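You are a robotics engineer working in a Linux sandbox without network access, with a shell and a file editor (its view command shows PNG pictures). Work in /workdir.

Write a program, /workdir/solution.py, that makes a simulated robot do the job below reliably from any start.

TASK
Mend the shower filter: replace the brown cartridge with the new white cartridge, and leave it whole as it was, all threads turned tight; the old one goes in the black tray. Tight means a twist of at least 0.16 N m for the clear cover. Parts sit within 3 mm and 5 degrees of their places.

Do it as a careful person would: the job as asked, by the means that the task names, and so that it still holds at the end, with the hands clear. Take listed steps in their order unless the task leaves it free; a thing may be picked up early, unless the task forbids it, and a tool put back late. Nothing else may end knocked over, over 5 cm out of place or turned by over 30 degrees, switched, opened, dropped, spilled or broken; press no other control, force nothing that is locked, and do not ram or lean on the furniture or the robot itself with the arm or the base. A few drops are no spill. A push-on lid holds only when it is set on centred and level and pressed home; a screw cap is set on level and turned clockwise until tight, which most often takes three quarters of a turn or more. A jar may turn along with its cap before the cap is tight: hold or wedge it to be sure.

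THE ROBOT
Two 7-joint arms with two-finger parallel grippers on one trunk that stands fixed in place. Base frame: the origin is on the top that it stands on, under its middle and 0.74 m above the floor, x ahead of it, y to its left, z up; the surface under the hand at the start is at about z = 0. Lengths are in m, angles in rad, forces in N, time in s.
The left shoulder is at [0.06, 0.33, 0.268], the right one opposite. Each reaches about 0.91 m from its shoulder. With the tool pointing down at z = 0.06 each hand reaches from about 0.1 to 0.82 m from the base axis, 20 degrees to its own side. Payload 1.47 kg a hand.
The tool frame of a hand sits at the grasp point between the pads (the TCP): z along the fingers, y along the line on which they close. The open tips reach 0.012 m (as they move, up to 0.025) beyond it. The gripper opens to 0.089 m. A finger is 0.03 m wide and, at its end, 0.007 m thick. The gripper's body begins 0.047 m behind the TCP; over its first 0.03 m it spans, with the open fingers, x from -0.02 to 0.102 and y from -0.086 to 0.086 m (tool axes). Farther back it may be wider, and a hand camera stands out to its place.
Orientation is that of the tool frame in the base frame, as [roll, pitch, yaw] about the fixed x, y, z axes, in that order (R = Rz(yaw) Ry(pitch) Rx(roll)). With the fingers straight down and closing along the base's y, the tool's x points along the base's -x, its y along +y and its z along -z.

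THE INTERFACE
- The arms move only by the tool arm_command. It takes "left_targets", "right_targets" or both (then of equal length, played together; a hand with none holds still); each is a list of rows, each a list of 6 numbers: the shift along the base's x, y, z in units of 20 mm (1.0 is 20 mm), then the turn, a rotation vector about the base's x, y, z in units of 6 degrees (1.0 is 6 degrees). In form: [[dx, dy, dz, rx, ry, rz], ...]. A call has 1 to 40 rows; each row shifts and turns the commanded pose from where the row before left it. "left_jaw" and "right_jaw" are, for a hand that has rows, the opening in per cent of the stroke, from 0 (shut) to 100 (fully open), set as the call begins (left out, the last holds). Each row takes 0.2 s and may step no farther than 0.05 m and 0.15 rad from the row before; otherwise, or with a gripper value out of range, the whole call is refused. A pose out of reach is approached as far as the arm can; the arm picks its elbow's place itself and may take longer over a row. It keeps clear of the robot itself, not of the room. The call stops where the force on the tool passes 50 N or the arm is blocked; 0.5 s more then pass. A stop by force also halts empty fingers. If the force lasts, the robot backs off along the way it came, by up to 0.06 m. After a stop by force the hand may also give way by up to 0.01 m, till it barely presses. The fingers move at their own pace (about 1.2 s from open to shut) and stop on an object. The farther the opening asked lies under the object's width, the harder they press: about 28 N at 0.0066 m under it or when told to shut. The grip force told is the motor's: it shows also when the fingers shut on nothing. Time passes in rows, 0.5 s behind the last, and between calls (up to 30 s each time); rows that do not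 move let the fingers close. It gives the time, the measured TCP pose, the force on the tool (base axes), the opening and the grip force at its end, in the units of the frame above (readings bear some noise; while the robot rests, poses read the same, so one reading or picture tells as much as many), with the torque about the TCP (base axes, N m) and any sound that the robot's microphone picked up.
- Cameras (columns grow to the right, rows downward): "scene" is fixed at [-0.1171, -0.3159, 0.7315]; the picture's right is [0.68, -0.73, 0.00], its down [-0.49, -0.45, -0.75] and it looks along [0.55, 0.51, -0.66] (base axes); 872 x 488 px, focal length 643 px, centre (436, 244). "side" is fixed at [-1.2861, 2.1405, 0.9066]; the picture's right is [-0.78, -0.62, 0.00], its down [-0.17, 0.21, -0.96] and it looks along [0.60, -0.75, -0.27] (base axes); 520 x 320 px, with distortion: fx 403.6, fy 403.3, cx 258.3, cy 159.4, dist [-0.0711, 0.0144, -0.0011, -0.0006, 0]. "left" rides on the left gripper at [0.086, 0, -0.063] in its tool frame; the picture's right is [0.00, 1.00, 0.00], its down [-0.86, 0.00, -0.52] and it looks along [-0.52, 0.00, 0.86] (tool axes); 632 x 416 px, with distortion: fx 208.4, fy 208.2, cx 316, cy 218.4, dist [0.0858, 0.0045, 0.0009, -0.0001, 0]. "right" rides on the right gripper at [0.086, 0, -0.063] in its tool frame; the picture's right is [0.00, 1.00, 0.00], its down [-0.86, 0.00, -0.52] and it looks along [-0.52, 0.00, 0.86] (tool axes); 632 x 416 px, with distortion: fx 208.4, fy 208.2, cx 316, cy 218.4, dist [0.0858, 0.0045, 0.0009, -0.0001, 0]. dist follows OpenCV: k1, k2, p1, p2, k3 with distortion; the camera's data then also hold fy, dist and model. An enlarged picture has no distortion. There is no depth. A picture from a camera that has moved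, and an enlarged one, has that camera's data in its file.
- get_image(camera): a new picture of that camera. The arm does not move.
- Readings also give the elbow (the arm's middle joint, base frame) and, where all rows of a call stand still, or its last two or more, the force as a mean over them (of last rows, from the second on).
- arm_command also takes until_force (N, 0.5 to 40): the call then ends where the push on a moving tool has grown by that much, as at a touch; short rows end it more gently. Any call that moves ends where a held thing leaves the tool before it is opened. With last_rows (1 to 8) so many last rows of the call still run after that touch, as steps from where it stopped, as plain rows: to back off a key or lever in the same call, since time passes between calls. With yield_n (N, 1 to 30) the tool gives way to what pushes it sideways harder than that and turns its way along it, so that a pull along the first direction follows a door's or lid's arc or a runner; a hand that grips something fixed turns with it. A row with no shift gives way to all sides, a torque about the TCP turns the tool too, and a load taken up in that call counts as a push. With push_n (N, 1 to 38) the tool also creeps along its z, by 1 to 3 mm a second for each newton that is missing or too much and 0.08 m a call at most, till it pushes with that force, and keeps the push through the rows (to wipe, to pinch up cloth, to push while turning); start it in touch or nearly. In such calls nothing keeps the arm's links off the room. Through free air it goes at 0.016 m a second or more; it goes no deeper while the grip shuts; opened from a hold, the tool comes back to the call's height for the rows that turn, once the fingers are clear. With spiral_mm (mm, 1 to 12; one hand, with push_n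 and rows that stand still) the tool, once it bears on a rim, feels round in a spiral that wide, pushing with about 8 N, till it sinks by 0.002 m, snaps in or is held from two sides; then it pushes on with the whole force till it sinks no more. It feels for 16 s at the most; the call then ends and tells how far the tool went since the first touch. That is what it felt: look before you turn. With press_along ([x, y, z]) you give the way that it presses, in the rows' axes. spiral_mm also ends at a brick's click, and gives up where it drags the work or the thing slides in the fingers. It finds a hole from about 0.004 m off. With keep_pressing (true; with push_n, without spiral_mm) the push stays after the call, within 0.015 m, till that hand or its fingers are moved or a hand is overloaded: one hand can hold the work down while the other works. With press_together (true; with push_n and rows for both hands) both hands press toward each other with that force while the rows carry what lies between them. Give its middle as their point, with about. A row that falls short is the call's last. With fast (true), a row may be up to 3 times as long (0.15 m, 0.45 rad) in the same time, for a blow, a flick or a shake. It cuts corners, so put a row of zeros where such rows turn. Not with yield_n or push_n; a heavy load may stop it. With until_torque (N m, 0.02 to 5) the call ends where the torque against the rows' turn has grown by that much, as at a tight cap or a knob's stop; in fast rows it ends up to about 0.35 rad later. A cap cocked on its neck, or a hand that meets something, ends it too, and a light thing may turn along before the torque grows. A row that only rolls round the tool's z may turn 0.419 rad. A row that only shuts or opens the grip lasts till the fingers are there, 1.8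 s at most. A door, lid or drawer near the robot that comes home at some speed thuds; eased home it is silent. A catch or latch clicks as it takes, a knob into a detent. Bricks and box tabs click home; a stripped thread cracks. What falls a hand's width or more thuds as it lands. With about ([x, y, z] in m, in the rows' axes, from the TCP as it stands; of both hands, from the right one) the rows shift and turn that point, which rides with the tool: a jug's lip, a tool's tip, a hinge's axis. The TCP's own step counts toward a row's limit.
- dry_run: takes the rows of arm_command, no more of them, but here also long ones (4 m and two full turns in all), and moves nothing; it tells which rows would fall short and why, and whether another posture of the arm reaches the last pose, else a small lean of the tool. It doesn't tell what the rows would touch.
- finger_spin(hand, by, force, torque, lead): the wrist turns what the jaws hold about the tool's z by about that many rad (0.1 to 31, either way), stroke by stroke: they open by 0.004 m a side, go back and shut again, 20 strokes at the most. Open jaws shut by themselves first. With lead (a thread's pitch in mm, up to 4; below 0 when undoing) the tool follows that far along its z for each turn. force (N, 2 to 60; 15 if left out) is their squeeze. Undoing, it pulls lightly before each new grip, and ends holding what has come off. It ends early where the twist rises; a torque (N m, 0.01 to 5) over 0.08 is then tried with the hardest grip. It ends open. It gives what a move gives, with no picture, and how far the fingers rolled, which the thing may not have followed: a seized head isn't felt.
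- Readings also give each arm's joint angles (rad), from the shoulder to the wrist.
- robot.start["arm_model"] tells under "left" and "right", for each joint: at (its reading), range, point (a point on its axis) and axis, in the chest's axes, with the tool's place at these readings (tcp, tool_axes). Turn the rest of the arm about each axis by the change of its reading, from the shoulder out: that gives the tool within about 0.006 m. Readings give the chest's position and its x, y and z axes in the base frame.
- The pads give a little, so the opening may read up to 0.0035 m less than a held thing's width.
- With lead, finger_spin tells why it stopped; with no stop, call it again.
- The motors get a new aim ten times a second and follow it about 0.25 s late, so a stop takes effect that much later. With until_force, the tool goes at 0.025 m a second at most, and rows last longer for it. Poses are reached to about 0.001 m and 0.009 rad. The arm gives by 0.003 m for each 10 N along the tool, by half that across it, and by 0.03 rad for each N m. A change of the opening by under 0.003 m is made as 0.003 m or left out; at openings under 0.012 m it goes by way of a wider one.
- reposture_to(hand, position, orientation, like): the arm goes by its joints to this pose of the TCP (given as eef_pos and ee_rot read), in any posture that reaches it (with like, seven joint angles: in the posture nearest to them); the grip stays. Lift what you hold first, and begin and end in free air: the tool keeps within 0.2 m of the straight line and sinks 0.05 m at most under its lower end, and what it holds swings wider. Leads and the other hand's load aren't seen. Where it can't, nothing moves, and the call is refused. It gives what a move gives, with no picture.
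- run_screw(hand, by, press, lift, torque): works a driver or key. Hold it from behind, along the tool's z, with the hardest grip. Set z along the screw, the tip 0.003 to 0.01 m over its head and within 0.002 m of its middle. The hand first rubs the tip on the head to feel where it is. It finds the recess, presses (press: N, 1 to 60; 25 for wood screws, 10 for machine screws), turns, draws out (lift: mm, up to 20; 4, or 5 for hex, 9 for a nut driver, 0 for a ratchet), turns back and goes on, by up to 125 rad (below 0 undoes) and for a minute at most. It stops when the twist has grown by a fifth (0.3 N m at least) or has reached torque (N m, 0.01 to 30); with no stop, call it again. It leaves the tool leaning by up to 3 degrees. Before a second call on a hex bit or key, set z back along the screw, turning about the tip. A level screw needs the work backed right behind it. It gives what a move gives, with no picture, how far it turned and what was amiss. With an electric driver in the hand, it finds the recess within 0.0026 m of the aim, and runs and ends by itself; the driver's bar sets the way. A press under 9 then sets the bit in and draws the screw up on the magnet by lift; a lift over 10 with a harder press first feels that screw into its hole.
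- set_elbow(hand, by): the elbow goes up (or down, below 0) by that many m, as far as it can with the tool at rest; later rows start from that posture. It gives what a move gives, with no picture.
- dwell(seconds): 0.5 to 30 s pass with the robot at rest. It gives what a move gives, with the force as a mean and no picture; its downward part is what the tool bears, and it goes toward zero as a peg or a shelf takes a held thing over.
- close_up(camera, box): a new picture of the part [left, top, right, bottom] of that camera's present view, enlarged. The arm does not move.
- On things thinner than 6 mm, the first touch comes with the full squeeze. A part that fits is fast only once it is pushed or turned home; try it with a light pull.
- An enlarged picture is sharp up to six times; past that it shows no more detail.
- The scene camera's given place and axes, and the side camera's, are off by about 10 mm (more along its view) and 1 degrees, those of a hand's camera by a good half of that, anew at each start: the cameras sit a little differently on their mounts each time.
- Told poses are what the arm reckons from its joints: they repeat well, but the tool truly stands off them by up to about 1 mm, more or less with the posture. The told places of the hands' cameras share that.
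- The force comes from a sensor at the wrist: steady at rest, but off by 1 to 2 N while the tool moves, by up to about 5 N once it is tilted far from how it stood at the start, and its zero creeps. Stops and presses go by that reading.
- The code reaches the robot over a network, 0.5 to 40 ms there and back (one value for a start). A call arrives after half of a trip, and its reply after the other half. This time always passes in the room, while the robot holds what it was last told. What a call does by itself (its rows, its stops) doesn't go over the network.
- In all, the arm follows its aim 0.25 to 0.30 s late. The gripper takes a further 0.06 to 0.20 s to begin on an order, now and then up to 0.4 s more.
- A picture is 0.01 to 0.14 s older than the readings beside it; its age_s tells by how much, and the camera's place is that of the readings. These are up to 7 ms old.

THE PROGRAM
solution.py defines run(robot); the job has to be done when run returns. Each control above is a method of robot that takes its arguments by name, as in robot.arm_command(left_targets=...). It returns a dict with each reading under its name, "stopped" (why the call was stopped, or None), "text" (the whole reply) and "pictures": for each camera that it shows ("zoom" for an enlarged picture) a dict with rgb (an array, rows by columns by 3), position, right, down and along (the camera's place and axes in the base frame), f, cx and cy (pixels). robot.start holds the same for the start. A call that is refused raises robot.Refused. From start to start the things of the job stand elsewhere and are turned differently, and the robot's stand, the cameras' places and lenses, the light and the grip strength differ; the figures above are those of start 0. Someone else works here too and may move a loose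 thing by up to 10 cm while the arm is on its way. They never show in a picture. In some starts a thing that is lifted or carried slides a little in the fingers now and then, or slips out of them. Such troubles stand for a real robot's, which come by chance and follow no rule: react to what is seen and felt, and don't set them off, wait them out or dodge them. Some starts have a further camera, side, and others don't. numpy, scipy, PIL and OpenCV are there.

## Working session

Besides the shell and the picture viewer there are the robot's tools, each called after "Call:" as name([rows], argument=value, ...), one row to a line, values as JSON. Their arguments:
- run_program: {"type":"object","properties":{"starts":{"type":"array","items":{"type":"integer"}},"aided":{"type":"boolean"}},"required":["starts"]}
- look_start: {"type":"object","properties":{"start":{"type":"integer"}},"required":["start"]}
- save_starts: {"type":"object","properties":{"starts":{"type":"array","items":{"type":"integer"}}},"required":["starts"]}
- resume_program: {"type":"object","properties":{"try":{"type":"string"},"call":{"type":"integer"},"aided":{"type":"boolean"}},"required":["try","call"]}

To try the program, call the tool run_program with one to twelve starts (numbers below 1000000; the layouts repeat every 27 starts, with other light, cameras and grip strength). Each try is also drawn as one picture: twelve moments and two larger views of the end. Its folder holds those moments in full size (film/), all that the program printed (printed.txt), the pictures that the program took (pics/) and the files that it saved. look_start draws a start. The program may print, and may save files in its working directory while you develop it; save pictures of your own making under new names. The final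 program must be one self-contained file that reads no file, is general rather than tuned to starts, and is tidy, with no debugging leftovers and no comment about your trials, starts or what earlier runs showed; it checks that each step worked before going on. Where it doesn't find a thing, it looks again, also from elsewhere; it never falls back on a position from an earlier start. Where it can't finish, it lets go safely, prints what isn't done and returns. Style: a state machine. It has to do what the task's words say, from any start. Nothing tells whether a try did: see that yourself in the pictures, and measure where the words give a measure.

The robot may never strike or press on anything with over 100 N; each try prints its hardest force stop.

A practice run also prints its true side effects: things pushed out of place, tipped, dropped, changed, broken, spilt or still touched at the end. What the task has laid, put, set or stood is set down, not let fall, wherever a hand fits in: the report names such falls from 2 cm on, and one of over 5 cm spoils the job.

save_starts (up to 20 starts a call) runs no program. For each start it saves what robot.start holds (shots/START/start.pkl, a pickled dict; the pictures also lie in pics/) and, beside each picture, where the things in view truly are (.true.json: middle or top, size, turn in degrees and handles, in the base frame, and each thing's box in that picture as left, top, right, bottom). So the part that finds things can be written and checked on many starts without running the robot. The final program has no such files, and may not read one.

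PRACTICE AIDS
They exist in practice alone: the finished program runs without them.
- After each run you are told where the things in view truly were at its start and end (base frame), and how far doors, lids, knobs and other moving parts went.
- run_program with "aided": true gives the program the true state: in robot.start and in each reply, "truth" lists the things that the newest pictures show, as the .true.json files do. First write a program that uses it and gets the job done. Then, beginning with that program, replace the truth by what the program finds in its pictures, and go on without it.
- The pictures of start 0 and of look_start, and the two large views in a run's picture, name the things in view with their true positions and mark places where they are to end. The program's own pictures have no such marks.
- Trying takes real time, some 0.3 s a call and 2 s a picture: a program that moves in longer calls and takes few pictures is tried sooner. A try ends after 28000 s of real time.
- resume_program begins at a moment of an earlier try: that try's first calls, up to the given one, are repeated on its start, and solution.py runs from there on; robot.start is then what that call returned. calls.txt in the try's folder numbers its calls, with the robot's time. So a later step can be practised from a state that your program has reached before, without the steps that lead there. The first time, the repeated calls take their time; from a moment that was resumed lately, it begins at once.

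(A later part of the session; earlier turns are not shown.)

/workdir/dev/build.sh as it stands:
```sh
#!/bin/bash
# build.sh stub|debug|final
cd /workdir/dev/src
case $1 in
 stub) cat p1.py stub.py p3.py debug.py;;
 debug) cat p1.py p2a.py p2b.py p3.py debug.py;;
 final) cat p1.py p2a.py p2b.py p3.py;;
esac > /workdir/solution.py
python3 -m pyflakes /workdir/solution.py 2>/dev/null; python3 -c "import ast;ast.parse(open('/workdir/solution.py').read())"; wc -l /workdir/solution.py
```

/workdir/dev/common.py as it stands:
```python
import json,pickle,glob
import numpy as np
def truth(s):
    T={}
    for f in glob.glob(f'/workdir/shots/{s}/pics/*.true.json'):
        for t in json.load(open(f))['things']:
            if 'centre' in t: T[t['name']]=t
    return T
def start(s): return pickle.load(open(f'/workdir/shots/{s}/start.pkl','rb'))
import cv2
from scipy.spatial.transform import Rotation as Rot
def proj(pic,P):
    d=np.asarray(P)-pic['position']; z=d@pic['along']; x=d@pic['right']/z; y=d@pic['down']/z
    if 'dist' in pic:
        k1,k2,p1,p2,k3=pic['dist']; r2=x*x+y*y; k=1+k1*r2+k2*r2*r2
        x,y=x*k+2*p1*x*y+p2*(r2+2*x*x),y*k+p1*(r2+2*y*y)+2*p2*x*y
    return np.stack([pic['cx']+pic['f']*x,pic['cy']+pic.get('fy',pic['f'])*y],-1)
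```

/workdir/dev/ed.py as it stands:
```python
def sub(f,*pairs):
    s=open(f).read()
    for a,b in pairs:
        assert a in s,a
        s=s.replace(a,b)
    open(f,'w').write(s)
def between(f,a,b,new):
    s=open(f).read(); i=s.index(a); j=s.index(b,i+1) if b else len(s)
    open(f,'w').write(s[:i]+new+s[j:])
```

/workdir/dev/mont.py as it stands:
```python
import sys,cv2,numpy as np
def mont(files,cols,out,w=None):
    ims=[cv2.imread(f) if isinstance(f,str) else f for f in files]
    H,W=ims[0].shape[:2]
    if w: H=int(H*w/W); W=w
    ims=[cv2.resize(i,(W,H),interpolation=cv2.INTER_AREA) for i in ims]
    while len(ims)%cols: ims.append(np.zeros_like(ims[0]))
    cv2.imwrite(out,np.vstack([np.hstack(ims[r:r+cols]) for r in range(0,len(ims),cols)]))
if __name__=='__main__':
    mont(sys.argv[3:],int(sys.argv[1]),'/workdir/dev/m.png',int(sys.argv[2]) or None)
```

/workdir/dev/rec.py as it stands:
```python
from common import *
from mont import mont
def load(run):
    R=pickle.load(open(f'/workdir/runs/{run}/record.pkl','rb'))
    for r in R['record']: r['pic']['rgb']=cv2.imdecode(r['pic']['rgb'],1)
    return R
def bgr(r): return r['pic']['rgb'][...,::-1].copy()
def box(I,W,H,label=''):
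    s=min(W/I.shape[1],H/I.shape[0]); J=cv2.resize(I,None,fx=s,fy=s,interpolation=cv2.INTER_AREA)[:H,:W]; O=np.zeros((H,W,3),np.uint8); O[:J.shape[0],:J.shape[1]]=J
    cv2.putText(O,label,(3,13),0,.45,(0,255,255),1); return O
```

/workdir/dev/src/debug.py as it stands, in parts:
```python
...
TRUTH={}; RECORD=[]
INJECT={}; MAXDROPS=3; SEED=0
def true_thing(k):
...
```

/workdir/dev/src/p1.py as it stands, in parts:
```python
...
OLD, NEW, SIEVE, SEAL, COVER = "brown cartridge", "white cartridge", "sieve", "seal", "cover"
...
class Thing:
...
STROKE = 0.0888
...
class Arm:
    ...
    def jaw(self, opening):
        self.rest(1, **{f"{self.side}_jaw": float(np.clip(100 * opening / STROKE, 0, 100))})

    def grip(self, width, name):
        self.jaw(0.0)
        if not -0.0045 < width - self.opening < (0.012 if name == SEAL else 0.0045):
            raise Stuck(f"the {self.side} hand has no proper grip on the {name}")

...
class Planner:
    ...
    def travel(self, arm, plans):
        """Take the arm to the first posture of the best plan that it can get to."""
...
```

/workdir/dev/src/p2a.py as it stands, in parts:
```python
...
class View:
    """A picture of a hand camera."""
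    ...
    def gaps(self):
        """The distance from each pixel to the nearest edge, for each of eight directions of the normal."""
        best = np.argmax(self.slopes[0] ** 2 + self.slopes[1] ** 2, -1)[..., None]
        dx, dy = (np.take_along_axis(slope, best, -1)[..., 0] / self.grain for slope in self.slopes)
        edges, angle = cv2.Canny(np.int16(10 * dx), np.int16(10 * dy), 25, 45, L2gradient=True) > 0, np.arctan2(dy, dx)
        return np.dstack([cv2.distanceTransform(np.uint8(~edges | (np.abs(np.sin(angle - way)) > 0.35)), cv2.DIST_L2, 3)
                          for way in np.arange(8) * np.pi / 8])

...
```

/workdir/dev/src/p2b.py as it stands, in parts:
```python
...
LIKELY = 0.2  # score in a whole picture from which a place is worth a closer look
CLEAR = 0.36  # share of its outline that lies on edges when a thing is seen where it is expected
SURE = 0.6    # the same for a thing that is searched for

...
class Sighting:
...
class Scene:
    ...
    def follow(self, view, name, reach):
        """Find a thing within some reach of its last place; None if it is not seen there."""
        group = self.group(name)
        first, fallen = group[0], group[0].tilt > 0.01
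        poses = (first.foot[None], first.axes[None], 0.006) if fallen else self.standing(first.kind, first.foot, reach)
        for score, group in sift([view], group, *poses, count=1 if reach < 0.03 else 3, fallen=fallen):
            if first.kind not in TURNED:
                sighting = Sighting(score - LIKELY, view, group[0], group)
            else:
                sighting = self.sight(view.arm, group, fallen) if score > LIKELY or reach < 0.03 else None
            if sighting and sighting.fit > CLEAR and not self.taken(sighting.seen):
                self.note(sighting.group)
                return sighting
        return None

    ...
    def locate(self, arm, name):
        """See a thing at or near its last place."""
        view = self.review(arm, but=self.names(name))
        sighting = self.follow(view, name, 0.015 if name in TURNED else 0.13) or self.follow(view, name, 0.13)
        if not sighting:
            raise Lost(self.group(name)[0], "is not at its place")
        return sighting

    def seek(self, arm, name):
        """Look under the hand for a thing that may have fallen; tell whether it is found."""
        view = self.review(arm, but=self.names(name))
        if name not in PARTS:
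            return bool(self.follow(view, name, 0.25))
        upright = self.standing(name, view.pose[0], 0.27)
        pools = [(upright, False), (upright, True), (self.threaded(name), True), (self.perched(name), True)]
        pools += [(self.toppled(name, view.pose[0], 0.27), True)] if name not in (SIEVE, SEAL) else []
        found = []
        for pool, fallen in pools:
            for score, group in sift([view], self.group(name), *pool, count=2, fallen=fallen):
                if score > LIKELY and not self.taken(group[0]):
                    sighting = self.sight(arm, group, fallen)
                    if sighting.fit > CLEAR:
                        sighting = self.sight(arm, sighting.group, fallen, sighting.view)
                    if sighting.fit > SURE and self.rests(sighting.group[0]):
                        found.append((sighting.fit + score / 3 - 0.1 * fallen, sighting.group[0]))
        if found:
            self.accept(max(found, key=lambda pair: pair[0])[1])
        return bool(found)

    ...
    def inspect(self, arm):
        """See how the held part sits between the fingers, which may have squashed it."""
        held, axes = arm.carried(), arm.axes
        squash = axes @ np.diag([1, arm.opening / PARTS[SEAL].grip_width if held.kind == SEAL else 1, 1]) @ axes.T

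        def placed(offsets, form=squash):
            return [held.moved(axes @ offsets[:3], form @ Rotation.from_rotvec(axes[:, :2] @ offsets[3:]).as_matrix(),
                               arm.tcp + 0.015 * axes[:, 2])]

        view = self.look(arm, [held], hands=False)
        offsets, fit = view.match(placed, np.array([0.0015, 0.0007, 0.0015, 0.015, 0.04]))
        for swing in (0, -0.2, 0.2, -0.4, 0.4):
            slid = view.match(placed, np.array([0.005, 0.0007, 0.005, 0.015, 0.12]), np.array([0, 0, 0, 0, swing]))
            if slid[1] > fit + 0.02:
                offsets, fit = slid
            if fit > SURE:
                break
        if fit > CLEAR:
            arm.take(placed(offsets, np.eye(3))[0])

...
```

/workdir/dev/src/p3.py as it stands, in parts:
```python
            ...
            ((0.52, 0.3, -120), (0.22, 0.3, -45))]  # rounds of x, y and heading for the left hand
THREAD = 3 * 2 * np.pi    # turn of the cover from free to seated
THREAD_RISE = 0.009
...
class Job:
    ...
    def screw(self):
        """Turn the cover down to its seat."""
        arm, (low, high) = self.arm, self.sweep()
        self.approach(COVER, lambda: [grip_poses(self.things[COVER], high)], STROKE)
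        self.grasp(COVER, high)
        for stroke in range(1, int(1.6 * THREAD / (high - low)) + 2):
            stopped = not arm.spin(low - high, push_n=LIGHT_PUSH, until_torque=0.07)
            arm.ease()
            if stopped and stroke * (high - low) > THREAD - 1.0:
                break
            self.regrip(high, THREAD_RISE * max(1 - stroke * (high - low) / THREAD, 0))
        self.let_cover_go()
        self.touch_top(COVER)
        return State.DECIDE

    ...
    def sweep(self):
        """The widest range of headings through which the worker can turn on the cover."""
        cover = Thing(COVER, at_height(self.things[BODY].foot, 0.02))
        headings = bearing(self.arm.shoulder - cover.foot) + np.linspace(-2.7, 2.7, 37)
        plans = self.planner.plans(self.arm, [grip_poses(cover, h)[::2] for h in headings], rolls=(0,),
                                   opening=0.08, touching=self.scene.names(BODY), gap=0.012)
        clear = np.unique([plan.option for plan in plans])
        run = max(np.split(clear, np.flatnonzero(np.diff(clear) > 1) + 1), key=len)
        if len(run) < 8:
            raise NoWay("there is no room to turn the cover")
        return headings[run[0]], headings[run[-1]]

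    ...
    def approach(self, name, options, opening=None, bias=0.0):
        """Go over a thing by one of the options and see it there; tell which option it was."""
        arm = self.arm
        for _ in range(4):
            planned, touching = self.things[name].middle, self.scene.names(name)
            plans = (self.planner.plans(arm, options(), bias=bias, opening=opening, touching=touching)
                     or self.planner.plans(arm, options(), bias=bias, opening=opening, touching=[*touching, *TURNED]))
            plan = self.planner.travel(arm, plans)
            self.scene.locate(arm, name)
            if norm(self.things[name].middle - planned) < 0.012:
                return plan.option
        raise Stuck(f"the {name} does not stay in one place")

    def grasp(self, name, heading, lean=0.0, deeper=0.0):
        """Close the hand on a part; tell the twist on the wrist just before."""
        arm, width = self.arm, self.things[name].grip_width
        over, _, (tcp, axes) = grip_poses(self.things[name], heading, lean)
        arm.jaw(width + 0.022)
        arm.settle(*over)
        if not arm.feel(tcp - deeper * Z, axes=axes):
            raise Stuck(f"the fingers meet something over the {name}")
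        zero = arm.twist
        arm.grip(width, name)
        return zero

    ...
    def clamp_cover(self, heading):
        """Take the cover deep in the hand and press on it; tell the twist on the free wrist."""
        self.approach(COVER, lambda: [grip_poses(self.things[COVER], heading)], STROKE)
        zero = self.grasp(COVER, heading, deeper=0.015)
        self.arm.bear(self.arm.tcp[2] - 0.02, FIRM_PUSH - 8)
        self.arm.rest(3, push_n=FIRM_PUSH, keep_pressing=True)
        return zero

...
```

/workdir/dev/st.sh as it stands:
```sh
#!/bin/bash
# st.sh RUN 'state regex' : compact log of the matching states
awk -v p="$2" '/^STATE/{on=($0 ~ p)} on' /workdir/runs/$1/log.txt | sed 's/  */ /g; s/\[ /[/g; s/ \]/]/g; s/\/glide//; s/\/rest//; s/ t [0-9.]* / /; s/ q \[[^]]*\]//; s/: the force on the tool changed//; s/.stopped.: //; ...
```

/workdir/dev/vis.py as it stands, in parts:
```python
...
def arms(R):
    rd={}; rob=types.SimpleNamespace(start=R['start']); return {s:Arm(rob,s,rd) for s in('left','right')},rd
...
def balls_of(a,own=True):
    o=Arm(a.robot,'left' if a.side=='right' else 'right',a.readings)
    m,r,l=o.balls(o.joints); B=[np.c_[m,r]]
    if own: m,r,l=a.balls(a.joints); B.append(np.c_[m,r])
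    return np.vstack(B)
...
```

```bash
cd /workdir/dev; sed -n 363,378p ../runs/021_start7/log.txt | sed 's/  */ /g; s/ q \[[^]]*\]//' | cut -c1-150; cat > l2.py <<'E'
from rec import *
import sys
R=load(sys.argv[1]); N={r['n']:r for r in R['record']}
mont([box(bgr(N[int(i)]),632,416,str(i)) for i in sys.argv[2:]],min(3,len(sys.argv)-2),'m.png')
E
python3 l2.py 021_start9 194 206 210
```

```text
STATE pick sieve left cpu 36
 #272 pick/approach/travel/swing l t 419.8 [0.3227 0.0513 0.1748] F [ 0. 0. -0.3] Mz 0.01 w 0.0178 0.0 
 T steel sieve [0.378, 0.031, 0.005] -63.0 0
 #273 approach/locate/review/look get_image
 V sift 25 -0.01 sieve e[-45.6 6.5 -0. ] tilt 0/0
 #274 locate/follow/sight/look close_up
 V sight fit 0.08 sieve e[-47.2 6.7 -0. ] tilt 0/0 
 V sift 1849 0.65 0.27 0.24 sieve e[ 0.4 -0.5 -0. ] tilt 0/0
 #275 locate/follow/sight/look close_up
 V sight fit 0.63 sieve e[ 0.2 -0. -0. ] tilt 0/0 
 #276 pick/approach/travel/swing l t 421.8 [0.378 0.0299 0.1742] F [-0.3 0. -0.4] Mz 0.01 w 0.0178 0.0 
 #277 approach/locate/review/look get_image
 V sift 25 0.63 sieve e[ 1.1 -0.7 -0. ] tilt 0/0
 #278 locate/follow/sight/look close_up
 V sight fit 0.73 sieve e[ 0.4 0.9 -0. ] tilt 0/0 
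 #279 pick/grasp/jaw/rest l t 423.5 [0.3778 0.0299 0.1742] F [-0.3 -0.1 -0.4] Mz 0.01 w 0.0619 0.0 
```

View /workdir/dev/m.png

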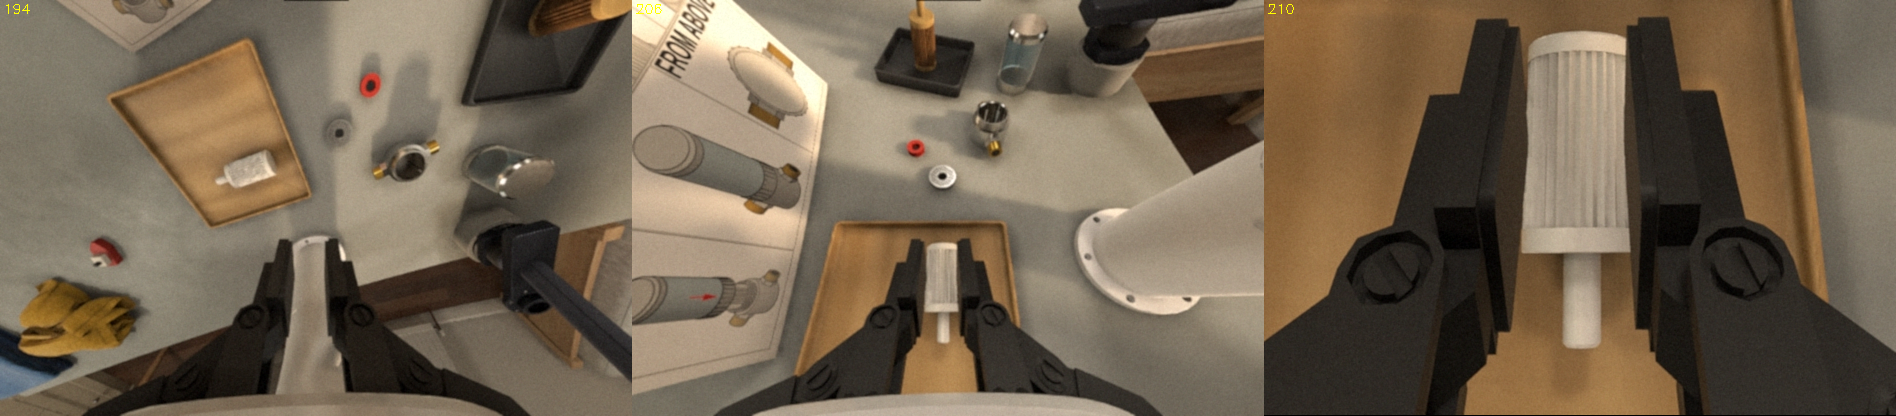

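```bash
cd /workdir/dev; python3 - <<'E'
from ed import *
sub('src/p1.py',
("""    def grip(self, width, name):""","""    def spread(self, opening):
        if abs(opening - self.opening) > 0.003:
            self.jaw(opening)

    def grip(self, width, name):"""))
sub('src/p3.py',
("""            plan = self.planner.travel(arm, plans)
            self.scene.locate(arm, name)
""","""            plan = self.planner.travel(arm, plans)
            arm.spread(opening or arm.opening)
            self.scene.locate(arm, name)
"""),
("        arm.jaw(width + 0.022)\n        arm.settle","        arm.spread(width + 0.022)\n        arm.settle"),
("high)], STROKE)","high)], COVER_OPENING)"),("heading)], STROKE)","heading)], COVER_OPENING)"),("opening=0.08,","opening=COVER_OPENING,"),
("THREAD = 3","COVER_OPENING = 0.08\nTHREAD = 3"))
sub('src/p2b.py',
("SURE = 0.6 ","SURE = 0.5 "),
("if sighting and sighting.fit > CLEAR and","if sighting and sighting.fit > (CLEAR if reach < 0.03 else SURE) and"),
("Sighting(score - LIKELY, view","Sighting(0.9 * score, view"),
("sighting.fit > SURE and self.rests","sighting.fit > SURE + 0.1 * fallen and self.rests"),
("            if fit > SURE:","            if fit > SURE + 0.1:"),
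("*pool, count=2,","*pool, count=3,"))
sub('src/debug.py',("INJECT={};","INJECT={OLD:.25,NEW:.25,SIEVE:.1,SEAL:.1,COVER:.1};"))
E
./build.sh debug
```

```text
1806 /workdir/solution.py
```

Call:
run_program(starts=[9,15,16,17], aided=true)

```text
start 9: the program ran to its end; ended at 842 s after 578 calls; force stops 0; side effects: none; picture: runs/022_start9/film.png
truly, at the start (base frame, m): shower filter body middle [0.202, 0.124, 0.024], turned -124.0 degrees; white cartridge middle [0.292, 0.332, 0.054], turned -94.0 degrees; steel sieve middle [0.202, 0.123, 0.087], turned -124.0 degrees; red seal middle [0.202, 0.123, 0.097], turned -124.0 degrees; clear cover middle [0.202, 0.123, 0.078], turned -124.0 degrees; brown cartridge middle [0.202, 0.123, 0.061], turned -124.0 degrees; black tray top [0.301, -0.06, 0.005], turned -109.0 degrees; spares tray middle [0.324, 0.375, 0.008], turned -94.0 degrees; shower filter leaflet middle [0.57, 0.201, 0.133], turned -88.0 degrees; black tray middle [0.301, -0.06, 0.011], turned -109.0 degrees; toy boat middle [0.25, 0.7, 0.018], turned -20.0 degrees
truly, at the end (base frame, m): shower filter body middle [0.204, 0.118, 0.024], turned -115.0 degrees; white cartridge middle [0.204, 0.118, 0.061], turned -42.0 degrees; steel sieve middle [0.204, 0.117, 0.087], turned -109.0 degrees; red seal middle [0.204, 0.118, 0.097], turned 43.0 degrees; clear cover middle [0.204, 0.118, 0.078], turned -33.0 degrees; brown cartridge middle [0.298, -0.06, 0.054], turned 76.0 degrees; black tray top [0.301, -0.06, 0.005], turned -109.0 degrees; spares tray middle [0.324, 0.375, 0.008], turned -94.0 degrees; toy boat middle [0.25, 0.7, 0.018], turned -20.0 degrees
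INJECTED drop seal pull/lift/rise/glide [0.2039 0.1194 0.1159]
pull: the seal slipped from the fingers
INJECTED drop sieve park/travel/swing [0.2038 0.1204 0.1499]
park: the sieve slipped from the fingers
INJECTED drop brown cartridge pull/lift/rise/glide [0.2032 0.1193 0.0547]
fit: the white cartridge slipped from the fingers
pick: the cover slipped from the fingers
Done: the cartridge is replaced and the cover tightened with 0.30 N m.
SUMMARY calls 578 pictures 159 setbacks {('PULL', 'seal'): 1, ('PARK', 'sieve'): 1, ('FIT', 'white cartridge'): 1, ('PICK', 'cover'): 1} cpu 75

start 15: the program ran to its end; ended at 438 s after 381 calls; force stops 0; side effects: none; picture: runs/022_start15/film.png
truly, at the start (base frame, m): shower filter body middle [0.222, 0.146, 0.024], turned -88.0 degrees; white cartridge middle [0.299, 0.306, 0.054], turned -83.0 degrees; steel sieve middle [0.222, 0.146, 0.087], turned -88.0 degrees; red seal middle [0.222, 0.146, 0.097], turned -88.0 degrees; clear cover middle [0.222, 0.146, 0.078], turned -88.0 degrees; brown cartridge middle [0.222, 0.146, 0.061], turned -88.0 degrees; black tray top [0.234, -0.048, 0.005], turned -117.0 degrees; shower filter leaflet middle [0.577, 0.069, 0.133], turned -91.0 degrees; spares tray middle [0.323, 0.354, 0.008], turned -83.0 degrees; black tray middle [0.234, -0.048, 0.011], turned -117.0 degrees; toy boat middle [0.25, 0.7, 0.018], turned -20.0 degrees
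truly, at the end (base frame, m): shower filter body middle [0.222, 0.145, 0.024], turned -26.0 degrees; white cartridge middle [0.222, 0.145, 0.061], turned -133.0 degrees; steel sieve middle [0.372, 0.086, 0.005], turned -13.0 degrees; red seal middle [0.347, 0.161, 0.005], turned 125.0 degrees; clear cover middle [0.104, 0.058, 0.043], turned -6.0 degrees; brown cartridge middle [0.236, -0.047, 0.054], turned 133.0 degrees; black tray top [0.234, -0.048, 0.005], turned -117.0 degrees; spares tray middle [0.323, 0.354, 0.008], turned -83.0 degrees; toy boat middle [0.25, 0.7, 0.018], turned -20.0 degrees
solution.py:628: RuntimeWarning: divide by zero encountered in divide
  cosine = np.minimum(radius / norm(out), 1)[..., None]
park: the cover slipped from the fingers
INJECTED drop seal pull/withdraw/stand_by/look_from/travel/swing/swing [0.2268 0.1416 0.1481]
park: the seal slipped from the fingers
INJECTED drop sieve park/set_down/settle/glide [0.3707 0.0855 0.1497]
park: the sieve slipped from the fingers
pick: the sieve is not at its place
pick: the sieve is not at its place
pick: the sieve is not at its place
pick: the sieve is not at its place
pick: the sieve is not at its place
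pick: the sieve is not at its place
Not done: the sieve is not fitted; the seal is not fitted; the cover is not fitted; the cover is not tightened.
SUMMARY calls 381 pictures 157 setbacks {('PARK', 'cover'): 1, ('PARK', 'seal'): 1, ('PARK', 'sieve'): 1, ('PICK', 'sieve'): 6} cpu 67

start 16: the program ran to its end; ended at 738 s after 491 calls; force stops 1, the hardest at 50 N; side effects: none; picture: runs/022_start16/film.png
truly, at the start (base frame, m): shower filter body middle [0.202, 0.121, 0.024], turned -53.0 degrees; white cartridge middle [0.28, 0.287, 0.054], turned -98.0 degrees; steel sieve middle [0.202, 0.121, 0.087], turned -53.0 degrees; red seal middle [0.202, 0.121, 0.097], turned -53.0 degrees; clear cover middle [0.202, 0.121, 0.078], turned -53.0 degrees; brown cartridge middle [0.202, 0.121, 0.061], turned -53.0 degrees; black tray top [0.332, -0.076, 0.005], turned -79.0 degrees; shower filter leaflet middle [0.591, 0.237, 0.133], turned -95.0 degrees; spares tray middle [0.316, 0.327, 0.008], turned -98.0 degrees; black tray middle [0.332, -0.076, 0.011], turned -79.0 degrees
truly, at the end (base frame, m): shower filter body middle [0.214, 0.114, 0.024], turned -47.0 degrees; white cartridge middle [0.214, 0.114, 0.061], turned 141.0 degrees; steel sieve middle [0.214, 0.114, 0.087], turned -118.0 degrees; red seal middle [0.214, 0.113, 0.097], turned 102.0 degrees; clear cover middle [0.214, 0.114, 0.078], turned -9.0 degrees; brown cartridge middle [0.331, -0.08, 0.025], turned -150.0 degrees; black tray top [0.335, -0.081, 0.005], turned -78.0 degrees; spares tray middle [0.316, 0.327, 0.008], turned -98.0 degrees; toy boat middle [0.25, 0.7, 0.018], turned -20.0 degrees
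INJECTED drop sieve pick/lift/rise/glide [0.2074 0.1158 0.082 ]
INJECTED drop brown cartridge pull/withdraw/stand_by/look_from/travel/swing/swing [0.2073 0.1155 0.1486]
discard: the brown cartridge slipped from the fingers
INJECTED drop white cartridge fit/feel/glide [0.2075 0.1164 0.045 ]
tighten: the cover does not get tight
Done: the cartridge is replaced and the cover tightened with 0.34 N m.
SUMMARY calls 491 pictures 95 setbacks {('DISCARD', 'brown cartridge'): 1, ('TIGHTEN', 'cover'): 1} cpu 55

start 17: the program ran to its end; ended at 78 s after 20 calls; force stops 0; side effects: none; picture: runs/022_start17/film.png
truly, at the start (base frame, m): shower filter body middle [0.392, 0.151, 0.024], turned -93.0 degrees; white cartridge middle [0.288, 0.283, 0.054], turned -92.0 degrees; steel sieve middle [0.392, 0.151, 0.087], turned -93.0 degrees; red seal middle [0.392, 0.151, 0.097], turned -93.0 degrees; clear cover middle [0.392, 0.151, 0.078], turned -93.0 degrees; brown cartridge middle [0.392, 0.151, 0.061], turned -93.0 degrees; black tray top [0.303, -0.057, 0.005], turned -78.0 degrees; black tray middle [0.303, -0.057, 0.011], turned -78.0 degrees; shower filter leaflet middle [0.584, 0.151, 0.133], turned -80.0 degrees; spares tray middle [0.319, 0.327, 0.008], turned -92.0 degrees
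truly, at the end (base frame, m): shower filter body middle [0.392, 0.151, 0.024], turned -93.0 degrees; white cartridge middle [0.288, 0.283, 0.054], turned -92.0 degrees; steel sieve middle [0.392, 0.151, 0.087], turned -93.0 degrees; red seal middle [0.392, 0.151, 0.097], turned -93.0 degrees; clear cover middle [0.392, 0.151, 0.078], turned -93.0 degrees; brown cartridge middle [0.392, 0.151, 0.061], turned -93.0 degrees; black tray top [0.303, -0.057, 0.005], turned -78.0 degrees; spares tray middle [0.319, 0.327, 0.008], turned -92.0 degrees; toy boat middle [0.25, 0.7, 0.018], turned -20.0 degrees
calibrate: the hand cannot get round the filter
calibrate: the hand cannot get round the filter
calibrate: the hand cannot get round the filter
calibrate: the hand cannot get round the filter
calibrate: the hand cannot get round the filter
calibrate: the hand cannot get round the filter
Not done: the white cartridge is not fitted; the sieve is not fitted; the seal is not fitted; the cover is not fitted; the brown cartridge is not in the black tray; the cover is not tightened.
SUMMARY calls 20 pictures 8 setbacks {('CALIBRATE', 'cover'): 6} cpu 59
```

```bash
cd /workdir/dev; cat > g.sh <<'E'
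#!/bin/bash
# g.sh RUN pattern before after [exclude]
grep -m1 -B$3 -A$4 -E "$2" /workdir/runs/$1/log.txt | sed 's/  */ /g; s/\[ /[/g; s/ \]/]/g; s/\/glide//; s/\/rest//; s/ t [0-9.]* / /; s/ q \[[^]]*\]//; s/: the force on the tool changed//; s/.stopped.: //; s/[a-z_]*\/\([a-z_]*\/[a-z_]*\) /\1 /' | grep -v -E "${5:-close_up}" | cut -c1-150
E
chmod +x g.sh; ./g.sh 022_start15 "sieve is not at its" 16 0;  ./g.sh 022_start15 "sieve is not at its" 0 60 | grep -E "fit 0.[4-9]|STATE|get_image"; ./st.sh 022_start16 'STATE (tighten)' 'get_image|close_up|swing|settle|/jaw|regrip|sift|bear|ease| T [rws]' | cut -c1-130
```

```text
 #293 touch_top/ease l [0.2205 0.1452 0.1067] F [2. -1.8 9.8] Mz -0.01 w 0.0176 0.1 
 #294 touch_top/ease l [0.2196 0.1464 0.1067] F [0.6 -2.5 4.2] Mz 0.02 w 0.0176 0.7 
 #295 touch_top/ease l [0.22 0.1465 0.1067] F [-2.2 0.4 5.] Mz -0.02 w 0.018 0.8 
 #296 touch_top/ease l [0.2217 0.1456 0.1071] F [-0.8 0.7 1.5] Mz -0.01 w 0.0176 0.1 
 #297 touch_top/rise l [0.2208 0.145 0.1104] F [0.1 0. -0.1] Mz 0.0 w 0.0176 0.1 
 #298 touch_top/feel l [0.2219 0.1453 0.1069] F [-0.2 0.5 0.7] Mz 0.01 w 0.0176 0.1 {'row 4 ( '}
 #299 touch_top/feel l [0.2216 0.1453 0.107] F [-0.6 0.6 1.3] Mz -0.01 w 0.0176 0.1 {'row 3 ( '}
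 #300 touch_top/rise l [0.2216 0.1453 0.1753] F [-0.1 0.3 -0.1] Mz 0.01 w 0.0176 0.1 
STATE pick sieve left cpu 52
 #301 pick/travel/swing l [0.3719 0.0867 0.1743] F [0.3 0.3 0.] Mz 0.01 w 0.0176 0.1 
 #302 spread/jaw l [0.3711 0.0856 0.1741] F [0.1 0.1 0.1] Mz 0.01 w 0.0616 0.1 
 #303 approach/review/look get_image
 V sift 25 0.00 sieve e[-12.9 -11.8 0.] tilt 0/0
 V sight fit 0.11 sieve e[-11.2 -9.4 0.] tilt 0/0 
 V sift 1849 0.05 0.04 0.03 sieve e[-20.5 -113.2 0.] tilt 0/0
pick: the sieve is not at its place
STATE recover sieve left cpu 53
STATE search sieve left cpu 53
 #306 search/review/look get_image
 V sight fit 0.78 sieve e[-0.7 0. 0.] tilt 0/0 
 V sight fit 0.78 sieve e[-0.7 0. 0.] tilt 0/0 
 V sight fit 0.40 sieve e[-178.8 81.6 0.] tilt 0/0 
 V sight fit 0.70 sieve e[-0.8 -0. -0.2] tilt 2/0 
 V sight fit 0.76 sieve e[-0.8 0.1 -0.4] tilt 1/0 
 V sight fit 0.45 sieve e[-168.7 80. 13.9] tilt 21/0 
 V sight fit 0.47 sieve e[-167. 79.3 14.4] tilt 24/0 
 V sight fit 0.49 sieve e[-151.8 60.7 74.7] tilt 11/0 
 V sight fit 0.55 sieve e[-150. 59.9 73.6] tilt 3/0 
 V sight fit 0.47 sieve e[-114.2 39.3 75.6] tilt 176/0 
 V sight fit 0.48 sieve e[-114.3 39.3 75.7] tilt 176/0 
STATE pick sieve left cpu 55
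 #318 approach/review/look get_image
STATE recover sieve left cpu 56
STATE search sieve left cpu 56
 #321 search/review/look get_image
 V sight fit 0.74 sieve e[-1.1 -0. 0.] tilt 0/0 
 V sight fit 0.74 sieve e[-1.1 -0. 0.] tilt 0/0 
 V sight fit 0.58 sieve e[-3.6 2.1 -5.3] tilt 18/0 
 V sight fit 0.59 sieve e[-3.4 2.1 -5.] tilt 18/0 
STATE tighten cover left cpu 52
 T clear cover [0.213, 0.114, 0.078] 59.0 0
 V sight fit 0.66 filte e[-0.7 0.3] yaw 1 cover e[-0.7 0.3 -0.5] tilt 0/0
 #418 grasp/feel l [0.2126 0.1148 0.0837] F [-0.7 -0.4 0.] Mz -0.01 w 0.0804 0.0 
 #430 tighten/clamp_cover l [0.2136 0.114 0.0789] F [-0.2 7.9 37.7] Mz 0.0 w 0.0576 25.9 
 #431 tighten l [0.2137 0.1139 0.0789] F [-3.2 12. 45.1] Mz 0.13 w 0.0576 25.8 
 #432 tighten l [0.2141 0.1139 0.0788] F [-3.1 4.9 38.1] Mz 0.03 w 0.0576 26.0 
 #433 tighten l [0.2148 0.1136 0.0788] F [2.2 8. 39.4] Mz 0.07 w 0.0576 25.8 
 #434 tighten l [0.215 0.1127 0.0789] F [7.7 3.2 33.1] Mz 0.12 w 0.0576 25.6 
 #435 tighten l [0.2138 0.112 0.0789] F [5.2 3.9 36.8] Mz 0.13 w 0.0576 26.3 
 #436 tighten l [0.2135 0.112 0.0789] F [1.2 -1.7 35.8] Mz 0.2 w 0.0576 26.1 
 #437 tighten l [0.2128 0.1129 0.0787] F [2.6 -8.9 34.4] Mz 0.0 w 0.058 26.3 
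 #438 tighten l [0.2129 0.1143 0.0787] F [-8.3 -9.4 40.2] Mz 0.07 w 0.058 26.2 
 #439 tighten l [0.2131 0.115 0.0787] F [-1.5 -10.4 32.6] Mz -0.05 w 0.058 25.1 
 #440 tighten l [0.2136 0.1148 0.0787] F [-3.5 2.3 41.2] Mz 0.11 w 0.058 26.1 
 #441 tighten l [0.2131 0.116 0.0788] F [-1.8 1.4 2.] Mz -0.03 w 0.058 25.9 {'row 1 (: the force on the tool passed i'}
 #442 tighten l [0.2172 0.1096 0.0787] F [-6.9 11.3 39.1] Mz -0.02 w 0.058 25.8 
 #443 tighten l [0.2164 0.1091 0.0785] F [0.3 -2.1 33.] Mz 0.1 w 0.058 25.5 
 #444 tighten l [0.2142 0.1101 0.079] F [-4. -9.8 37.2] Mz 0.2 w 0.058 25.8 
 #445 tighten l [0.2138 0.113 0.079] F [-4.1 -12.8 35.4] Mz 0.21 w 0.058 25.7 
 #454 let_cover_go/rise l [0.2119 0.1141 0.1747] F [-0.7 -1. -0.2] Mz -0.01 w 0.0764 0.1 
tighten: the cover does not get tight
STATE tighten cover left cpu 53
 V sight fit 0.66 filte e[-0.4 0.6] yaw 1 cover e[-0.4 0.6 -0.5] tilt 0/0
 #459 grasp/feel l [0.2126 0.1137 0.0836] F [-0.5 -1. 0.] Mz -0.01 w 0.0804 0.1 
 #472 tighten/clamp_cover l [0.2134 0.1127 0.0791] F [5.3 -0.9 31.5] Mz -0.08 w 0.0576 26.1 
 #473 tighten l [0.214 0.1126 0.0791] F [-1.9 8.2 43.7] Mz 0.27 w 0.0576 25.8 
 #474 tighten l [0.2143 0.1125 0.079] F [3. 6.4 36.4] Mz 0.34 w 0.0576 25.7 
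 #475 tighten l [0.2144 0.1126 0.0791] F [5.4 8.4 38.] Mz 0.33 w 0.0576 25.5 
 #484 let_cover_go/rise l [0.2148 0.1134 0.175] F [-0.7 -0.5 -0.2] Mz -0.01 w 0.076 0.1 
```

```bash
cd /workdir/dev; cat fake.py src/stub.py fakeall.sh; cat common.py | head -30
```

```text
"""kinematic fake robot: checks planning on all layouts offline"""
import sys,time,io,contextlib,types,importlib.util
from common import *
src=''.join(open(f'/workdir/dev/src/{n}.py').read() for n in('p1','stub','p3'))
M=types.ModuleType('M'); sys.modules['M']=M; exec(compile(src,'fake_solution','exec'),M.__dict__); globals().update({k:v for k,v in M.__dict__.items() if k[0]!='_'})
np.set_printoptions(precision=3,suppress=True,linewidth=200)
NAMES={BODY:'shower filter body',OLD:'brown cartridge',NEW:'white cartridge',SIEVE:'steel sieve',SEAL:'red seal',COVER:'clear cover',SCRAP:'black tray',SPARES:'spares tray',LEAFLET:'shower filter leaflet'}
def go(s,verbose=False,jitter=None):
    st=start(s); T=truth(s)
    rb=types.SimpleNamespace(start=st,Refused=KeyError); job=Job(rb); stats=Counter(); notes=[]
    def tt(k):
        t=T.get(NAMES[k]) or T[NAMES[BODY]]; c=np.array(t['centre'])
        if k==NEW: return Thing(k,at_height(c,.005))
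        if k in PARTS: return Thing(k,at_height(c,PARTS[k].seat))
        return Thing(k,at_height(c,0),turn(Z,t['yaw']*DEG))
    if any(NAMES[k] not in T for k in (BODY,NEW,SCRAP,SPARES,LEAFLET)): print(s,'incomplete truth',[k for k in NAMES if NAMES[k] not in T]); return
    sc=job.scene
    def discover(v):
        sc.things.update({k:tt(k) for k in NAMES}); sc.stack[:]=[OLD,SIEVE,SEAL,COVER]
        if jitter: jitter(sc)
    sc.discover=discover; sc.review=lambda v:None; sc.locate=lambda a,n:0.; sc.measure=lambda a,n:None; sc.inspect=lambda a:None
    View.take=staticmethod(lambda *a:None)
    def setq(a,q):
        p,R=a.pose_at(q); a.readings.update({a.side+'_joint angles':q,a.side+'_eef_pos':p,a.side+'_ee_rot':Rot.from_matrix(R).as_euler('xyz')})
    for a in job.arms:
        def call(control,a=a,**kw):
            stats[control]+=1
            if control=='reposture_to': setq(a,np.array(kw['like'])); return {'stopped':None}
            if a.side+'_jaw' in kw: a.readings[a.side+'_grip_width']=kw[a.side+'_jaw']*STROKE/100
            for r in np.array(kw[a.side+'_targets']):
                if not r.any(): continue
                p=a.tcp+r[:3]*.02; R=Rot.from_rotvec(r[3:]*6*DEG).as_matrix()@a.axes
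                Q=a.postures(p,R,a.joints[6]+np.linspace(-.5,.5,101)).reshape(-1,7); d=norm(Q-a.joints)
                if np.isnan(d).all(): notes.append('unreachable'); break
                q=Q[np.nanargmin(d)]; setq(a,q)
                if (q<a.limits[:,0]).any() or (q>a.limits[:,1]).any(): stats['limit']+=1
            return {'stopped':None}
        a.call=call
        a.grip=lambda w,n,softly=0,a=a:a.readings.update({a.side+'_grip_width':w})
        def feel(tcp,force=4.,axes=None,pace=0,a=a):
            if force==3.: a.glide(tcp+.012*Z,axes); return False
            a.glide(tcp,axes); return True
        a.feel=feel
    job.touch_top=lambda n,f:0.
    def tighten():
        job.clamp_cover(np.mean(job.sweep())+.5); job.let_cover_go(); job.twist=.3; return State.DECIDE
    job.tighten=tighten
    sd=job.set_down
    def set_down(spot): notes.append('%s@%d,%d'%(job.part[:3],*np.round(100*(spot-job.things[BODY].foot))[:2])); sd(spot)
    job.set_down=set_down
    pull=job.pull
    def pull2():
        (h,d),hold,lean,grip=job.team_plans(job.part)[0]; notes.append('H(%.0f,%.0f,%.0f,q5 %.1f,%.3f)'%(h/DEG,d/DEG,lean/DEG,grip.postures[0,4],job.planner.clearance(job.helper,hold.postures,other_q=np.zeros(7),opening=.07,touching=sc.names(BODY)).min())); return pull()
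    job.pull=pull2
    un=job.unscrew
    def un2(): lo,hi=job.sweep(); notes.append('sweep %.1f'%(hi-lo)); return un()
    job.unscrew=un2
    t=time.time(); out=io.StringIO()
    with contextlib.redirect_stdout(out): job.run()
    print(s,job.worker.side,'%.0fs'%(time.time()-t),stats['reposture_to'],stats['limit'],*notes,'' if job.checked and not sum(job.setbacks.values()) else '\n    '+out.getvalue().replace('\n',' | ')[:120])
    return job
if __name__=='__main__':
    for s in map(int,sys.argv[1:]): go(s)


class View:
    @staticmethod
    def take(arm, group=None):
        v=View(); v.arm=arm
        if group is None:
            r=arm.robot.get_image(camera=arm.side)
        else:
            pts=[]
            for t in group:
                if t.kind in TRAYS: pts+=t.corners(); continue
                rad,h=(0.05,0.047) if t.kind==BODY else (PARTS[t.kind].radius,PARTS[t.kind].height)
                pts+=[t.foot+t.axes@((rad+0.012)*np.cos(a),(rad+0.012)*np.sin(a),z) for a in np.arange(8)*np.pi/4 for z in (0,h)]
            d=(np.array(pts)-arm.tcp)@arm.axes-[0.086,0,-0.063]
            z=np.maximum(d@[-0.516,0,0.857],0.02); uv=np.c_[316+208*d[:,1]/z,218+208*(d@[-0.857,0,-0.516])/z]
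            lo=np.clip(uv.min(0),0,[600,390]); hi=np.clip(uv.max(0),lo+20,[631,415])
            r=arm.robot.close_up(camera=arm.side,box=[int(x) for x in (*lo,*hi)])
        return v

class Scene:
    def __init__(s): s.things={}; s.stack=[]
    def names(s,name): return [BODY]+s.stack if name==BODY or name in s.stack else [name]
    def group(s,name): return [s.things[n] for n in s.names(name)]
    def floor(s,p): return TRAY_FLOOR if any(s.things[n].covers(p) for n in TRAYS) else 0.0
    def shift(s,name,by):
        for n in s.names(name): s.things[n]=s.things[n].moved(by)
    def discover(s,views):
        s.things.update({k:true_thing(k) for k in NAMES}); s.stack[:]=[OLD,SIEVE,SEAL,COVER]
    def review(s,view):
        for k in s.things: s.things[k]=true_thing(k)
    def locate(s,arm,name):
        b=s.things[name].foot
        s.review(View.take(arm)); s.measure(arm,name)
        return norm((b-s.things[name].foot)[:2])
    def measure(s,arm,name): s.review(View.take(arm,s.group(name)))
    def inspect(s,arm):
        View.take(arm,[arm.carried()]); arm.take(true_thing(arm.load.kind))
    def calibrate(s,arm,name,views): arm.calibrated=True
cd /workdir/dev; (OMP_NUM_THREADS=1 python3 fake.py $(seq 0 13) > f1.txt 2>&1 & OMP_NUM_THREADS=1 python3 fake.py $(seq 14 26) > f2.txt 2>&1; wait); cat f1.txt f2.txt | sed 's/  */ /g' | cut -c1-200
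import json,pickle,glob
import numpy as np
def truth(s):
    T={}
    for f in glob.glob(f'/workdir/shots/{s}/pics/*.true.json'):
        for t in json.load(open(f))['things']:
            if 'centre' in t: T[t['name']]=t
    return T
def start(s): return pickle.load(open(f'/workdir/shots/{s}/start.pkl','rb'))
import cv2
from scipy.spatial.transform import Rotation as Rot
def proj(pic,P):
    d=np.asarray(P)-pic['position']; z=d@pic['along']; x=d@pic['right']/z; y=d@pic['down']/z
    if 'dist' in pic:
        k1,k2,p1,p2,k3=pic['dist']; r2=x*x+y*y; k=1+k1*r2+k2*r2*r2
        x,y=x*k+2*p1*x*y+p2*(r2+2*x*x),y*k+p1*(r2+2*y*y)+2*p2*x*y
    return np.stack([pic['cx']+pic['f']*x,pic['cy']+pic.get('fy',pic['f'])*y],-1)
```

```bash
cd /workdir/dev; python3 l2.py 022_start15 303 304 306
```

```text
(no output)
```

View /workdir/dev/m.png

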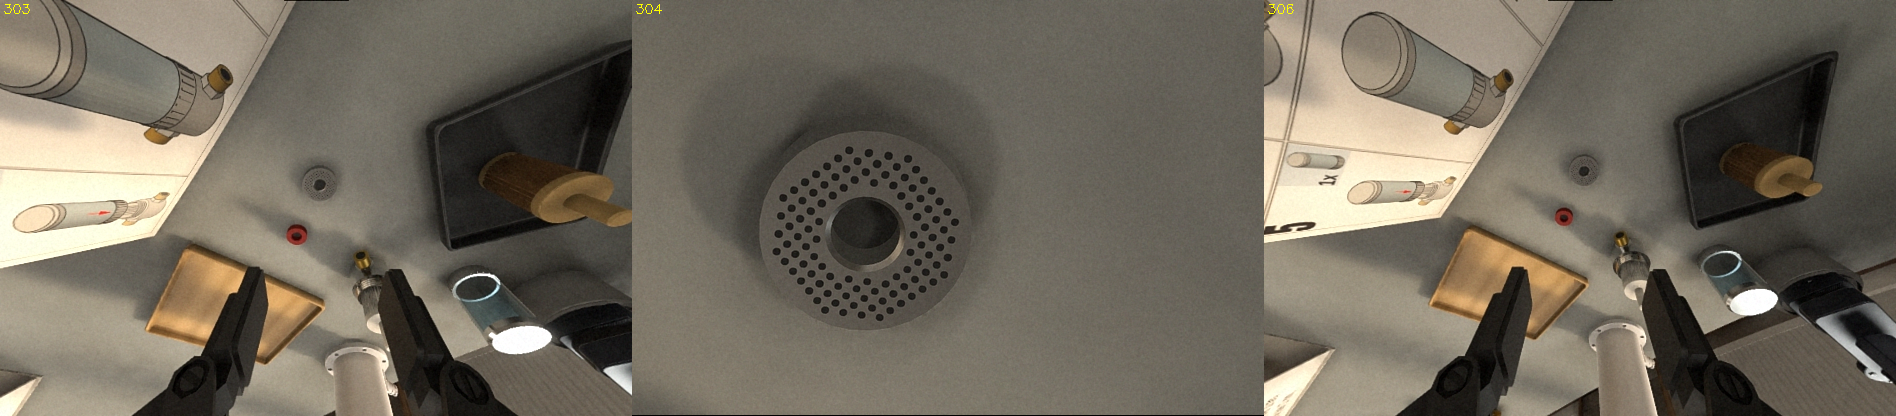

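```bash
cd /workdir/dev; cat >> vis.py <<'E'
def views(run,ns=None,zoom=False):
    R=load(run); A,rd=arms(R)
    for r in R['record']:
        if (r['n'] not in ns) if ns else r['zoom']!=zoom: continue
        rd.update(r['readings']); a=A[r['side']]; a.mount=r['mount']; a.calibrated=r['mount'].any(); a.load=r['load'] and Thing(*r['load'])
        yield r,a,View(a,r['pic'],balls_of(a,'inspect' not in r['who']))
E
cat > t4.py <<'E'
from vis import *
out=[]
for r,a,v in views('022_start15',[303]):
    print(v.grain)
    out.append(cv2.cvtColor(np.uint8((v.gaps.min(-1)==0)*255),cv2.COLOR_GRAY2BGR))
    for lo,hi in((25,45),(35,60)):
        dx,dy=(s.mean(-1) for s in v.slopes); g=np.median(np.abs(dx)); print(g)
        out.append(cv2.cvtColor(cv2.Canny(np.int16(10*dx/g),np.int16(10*dy/g),lo,hi,L2gradient=True),cv2.COLOR_GRAY2BGR))
mont(out,3,'m.png')
E
python3 t4.py
```

```text
0.05242924
0.027650872
0.027650872
```

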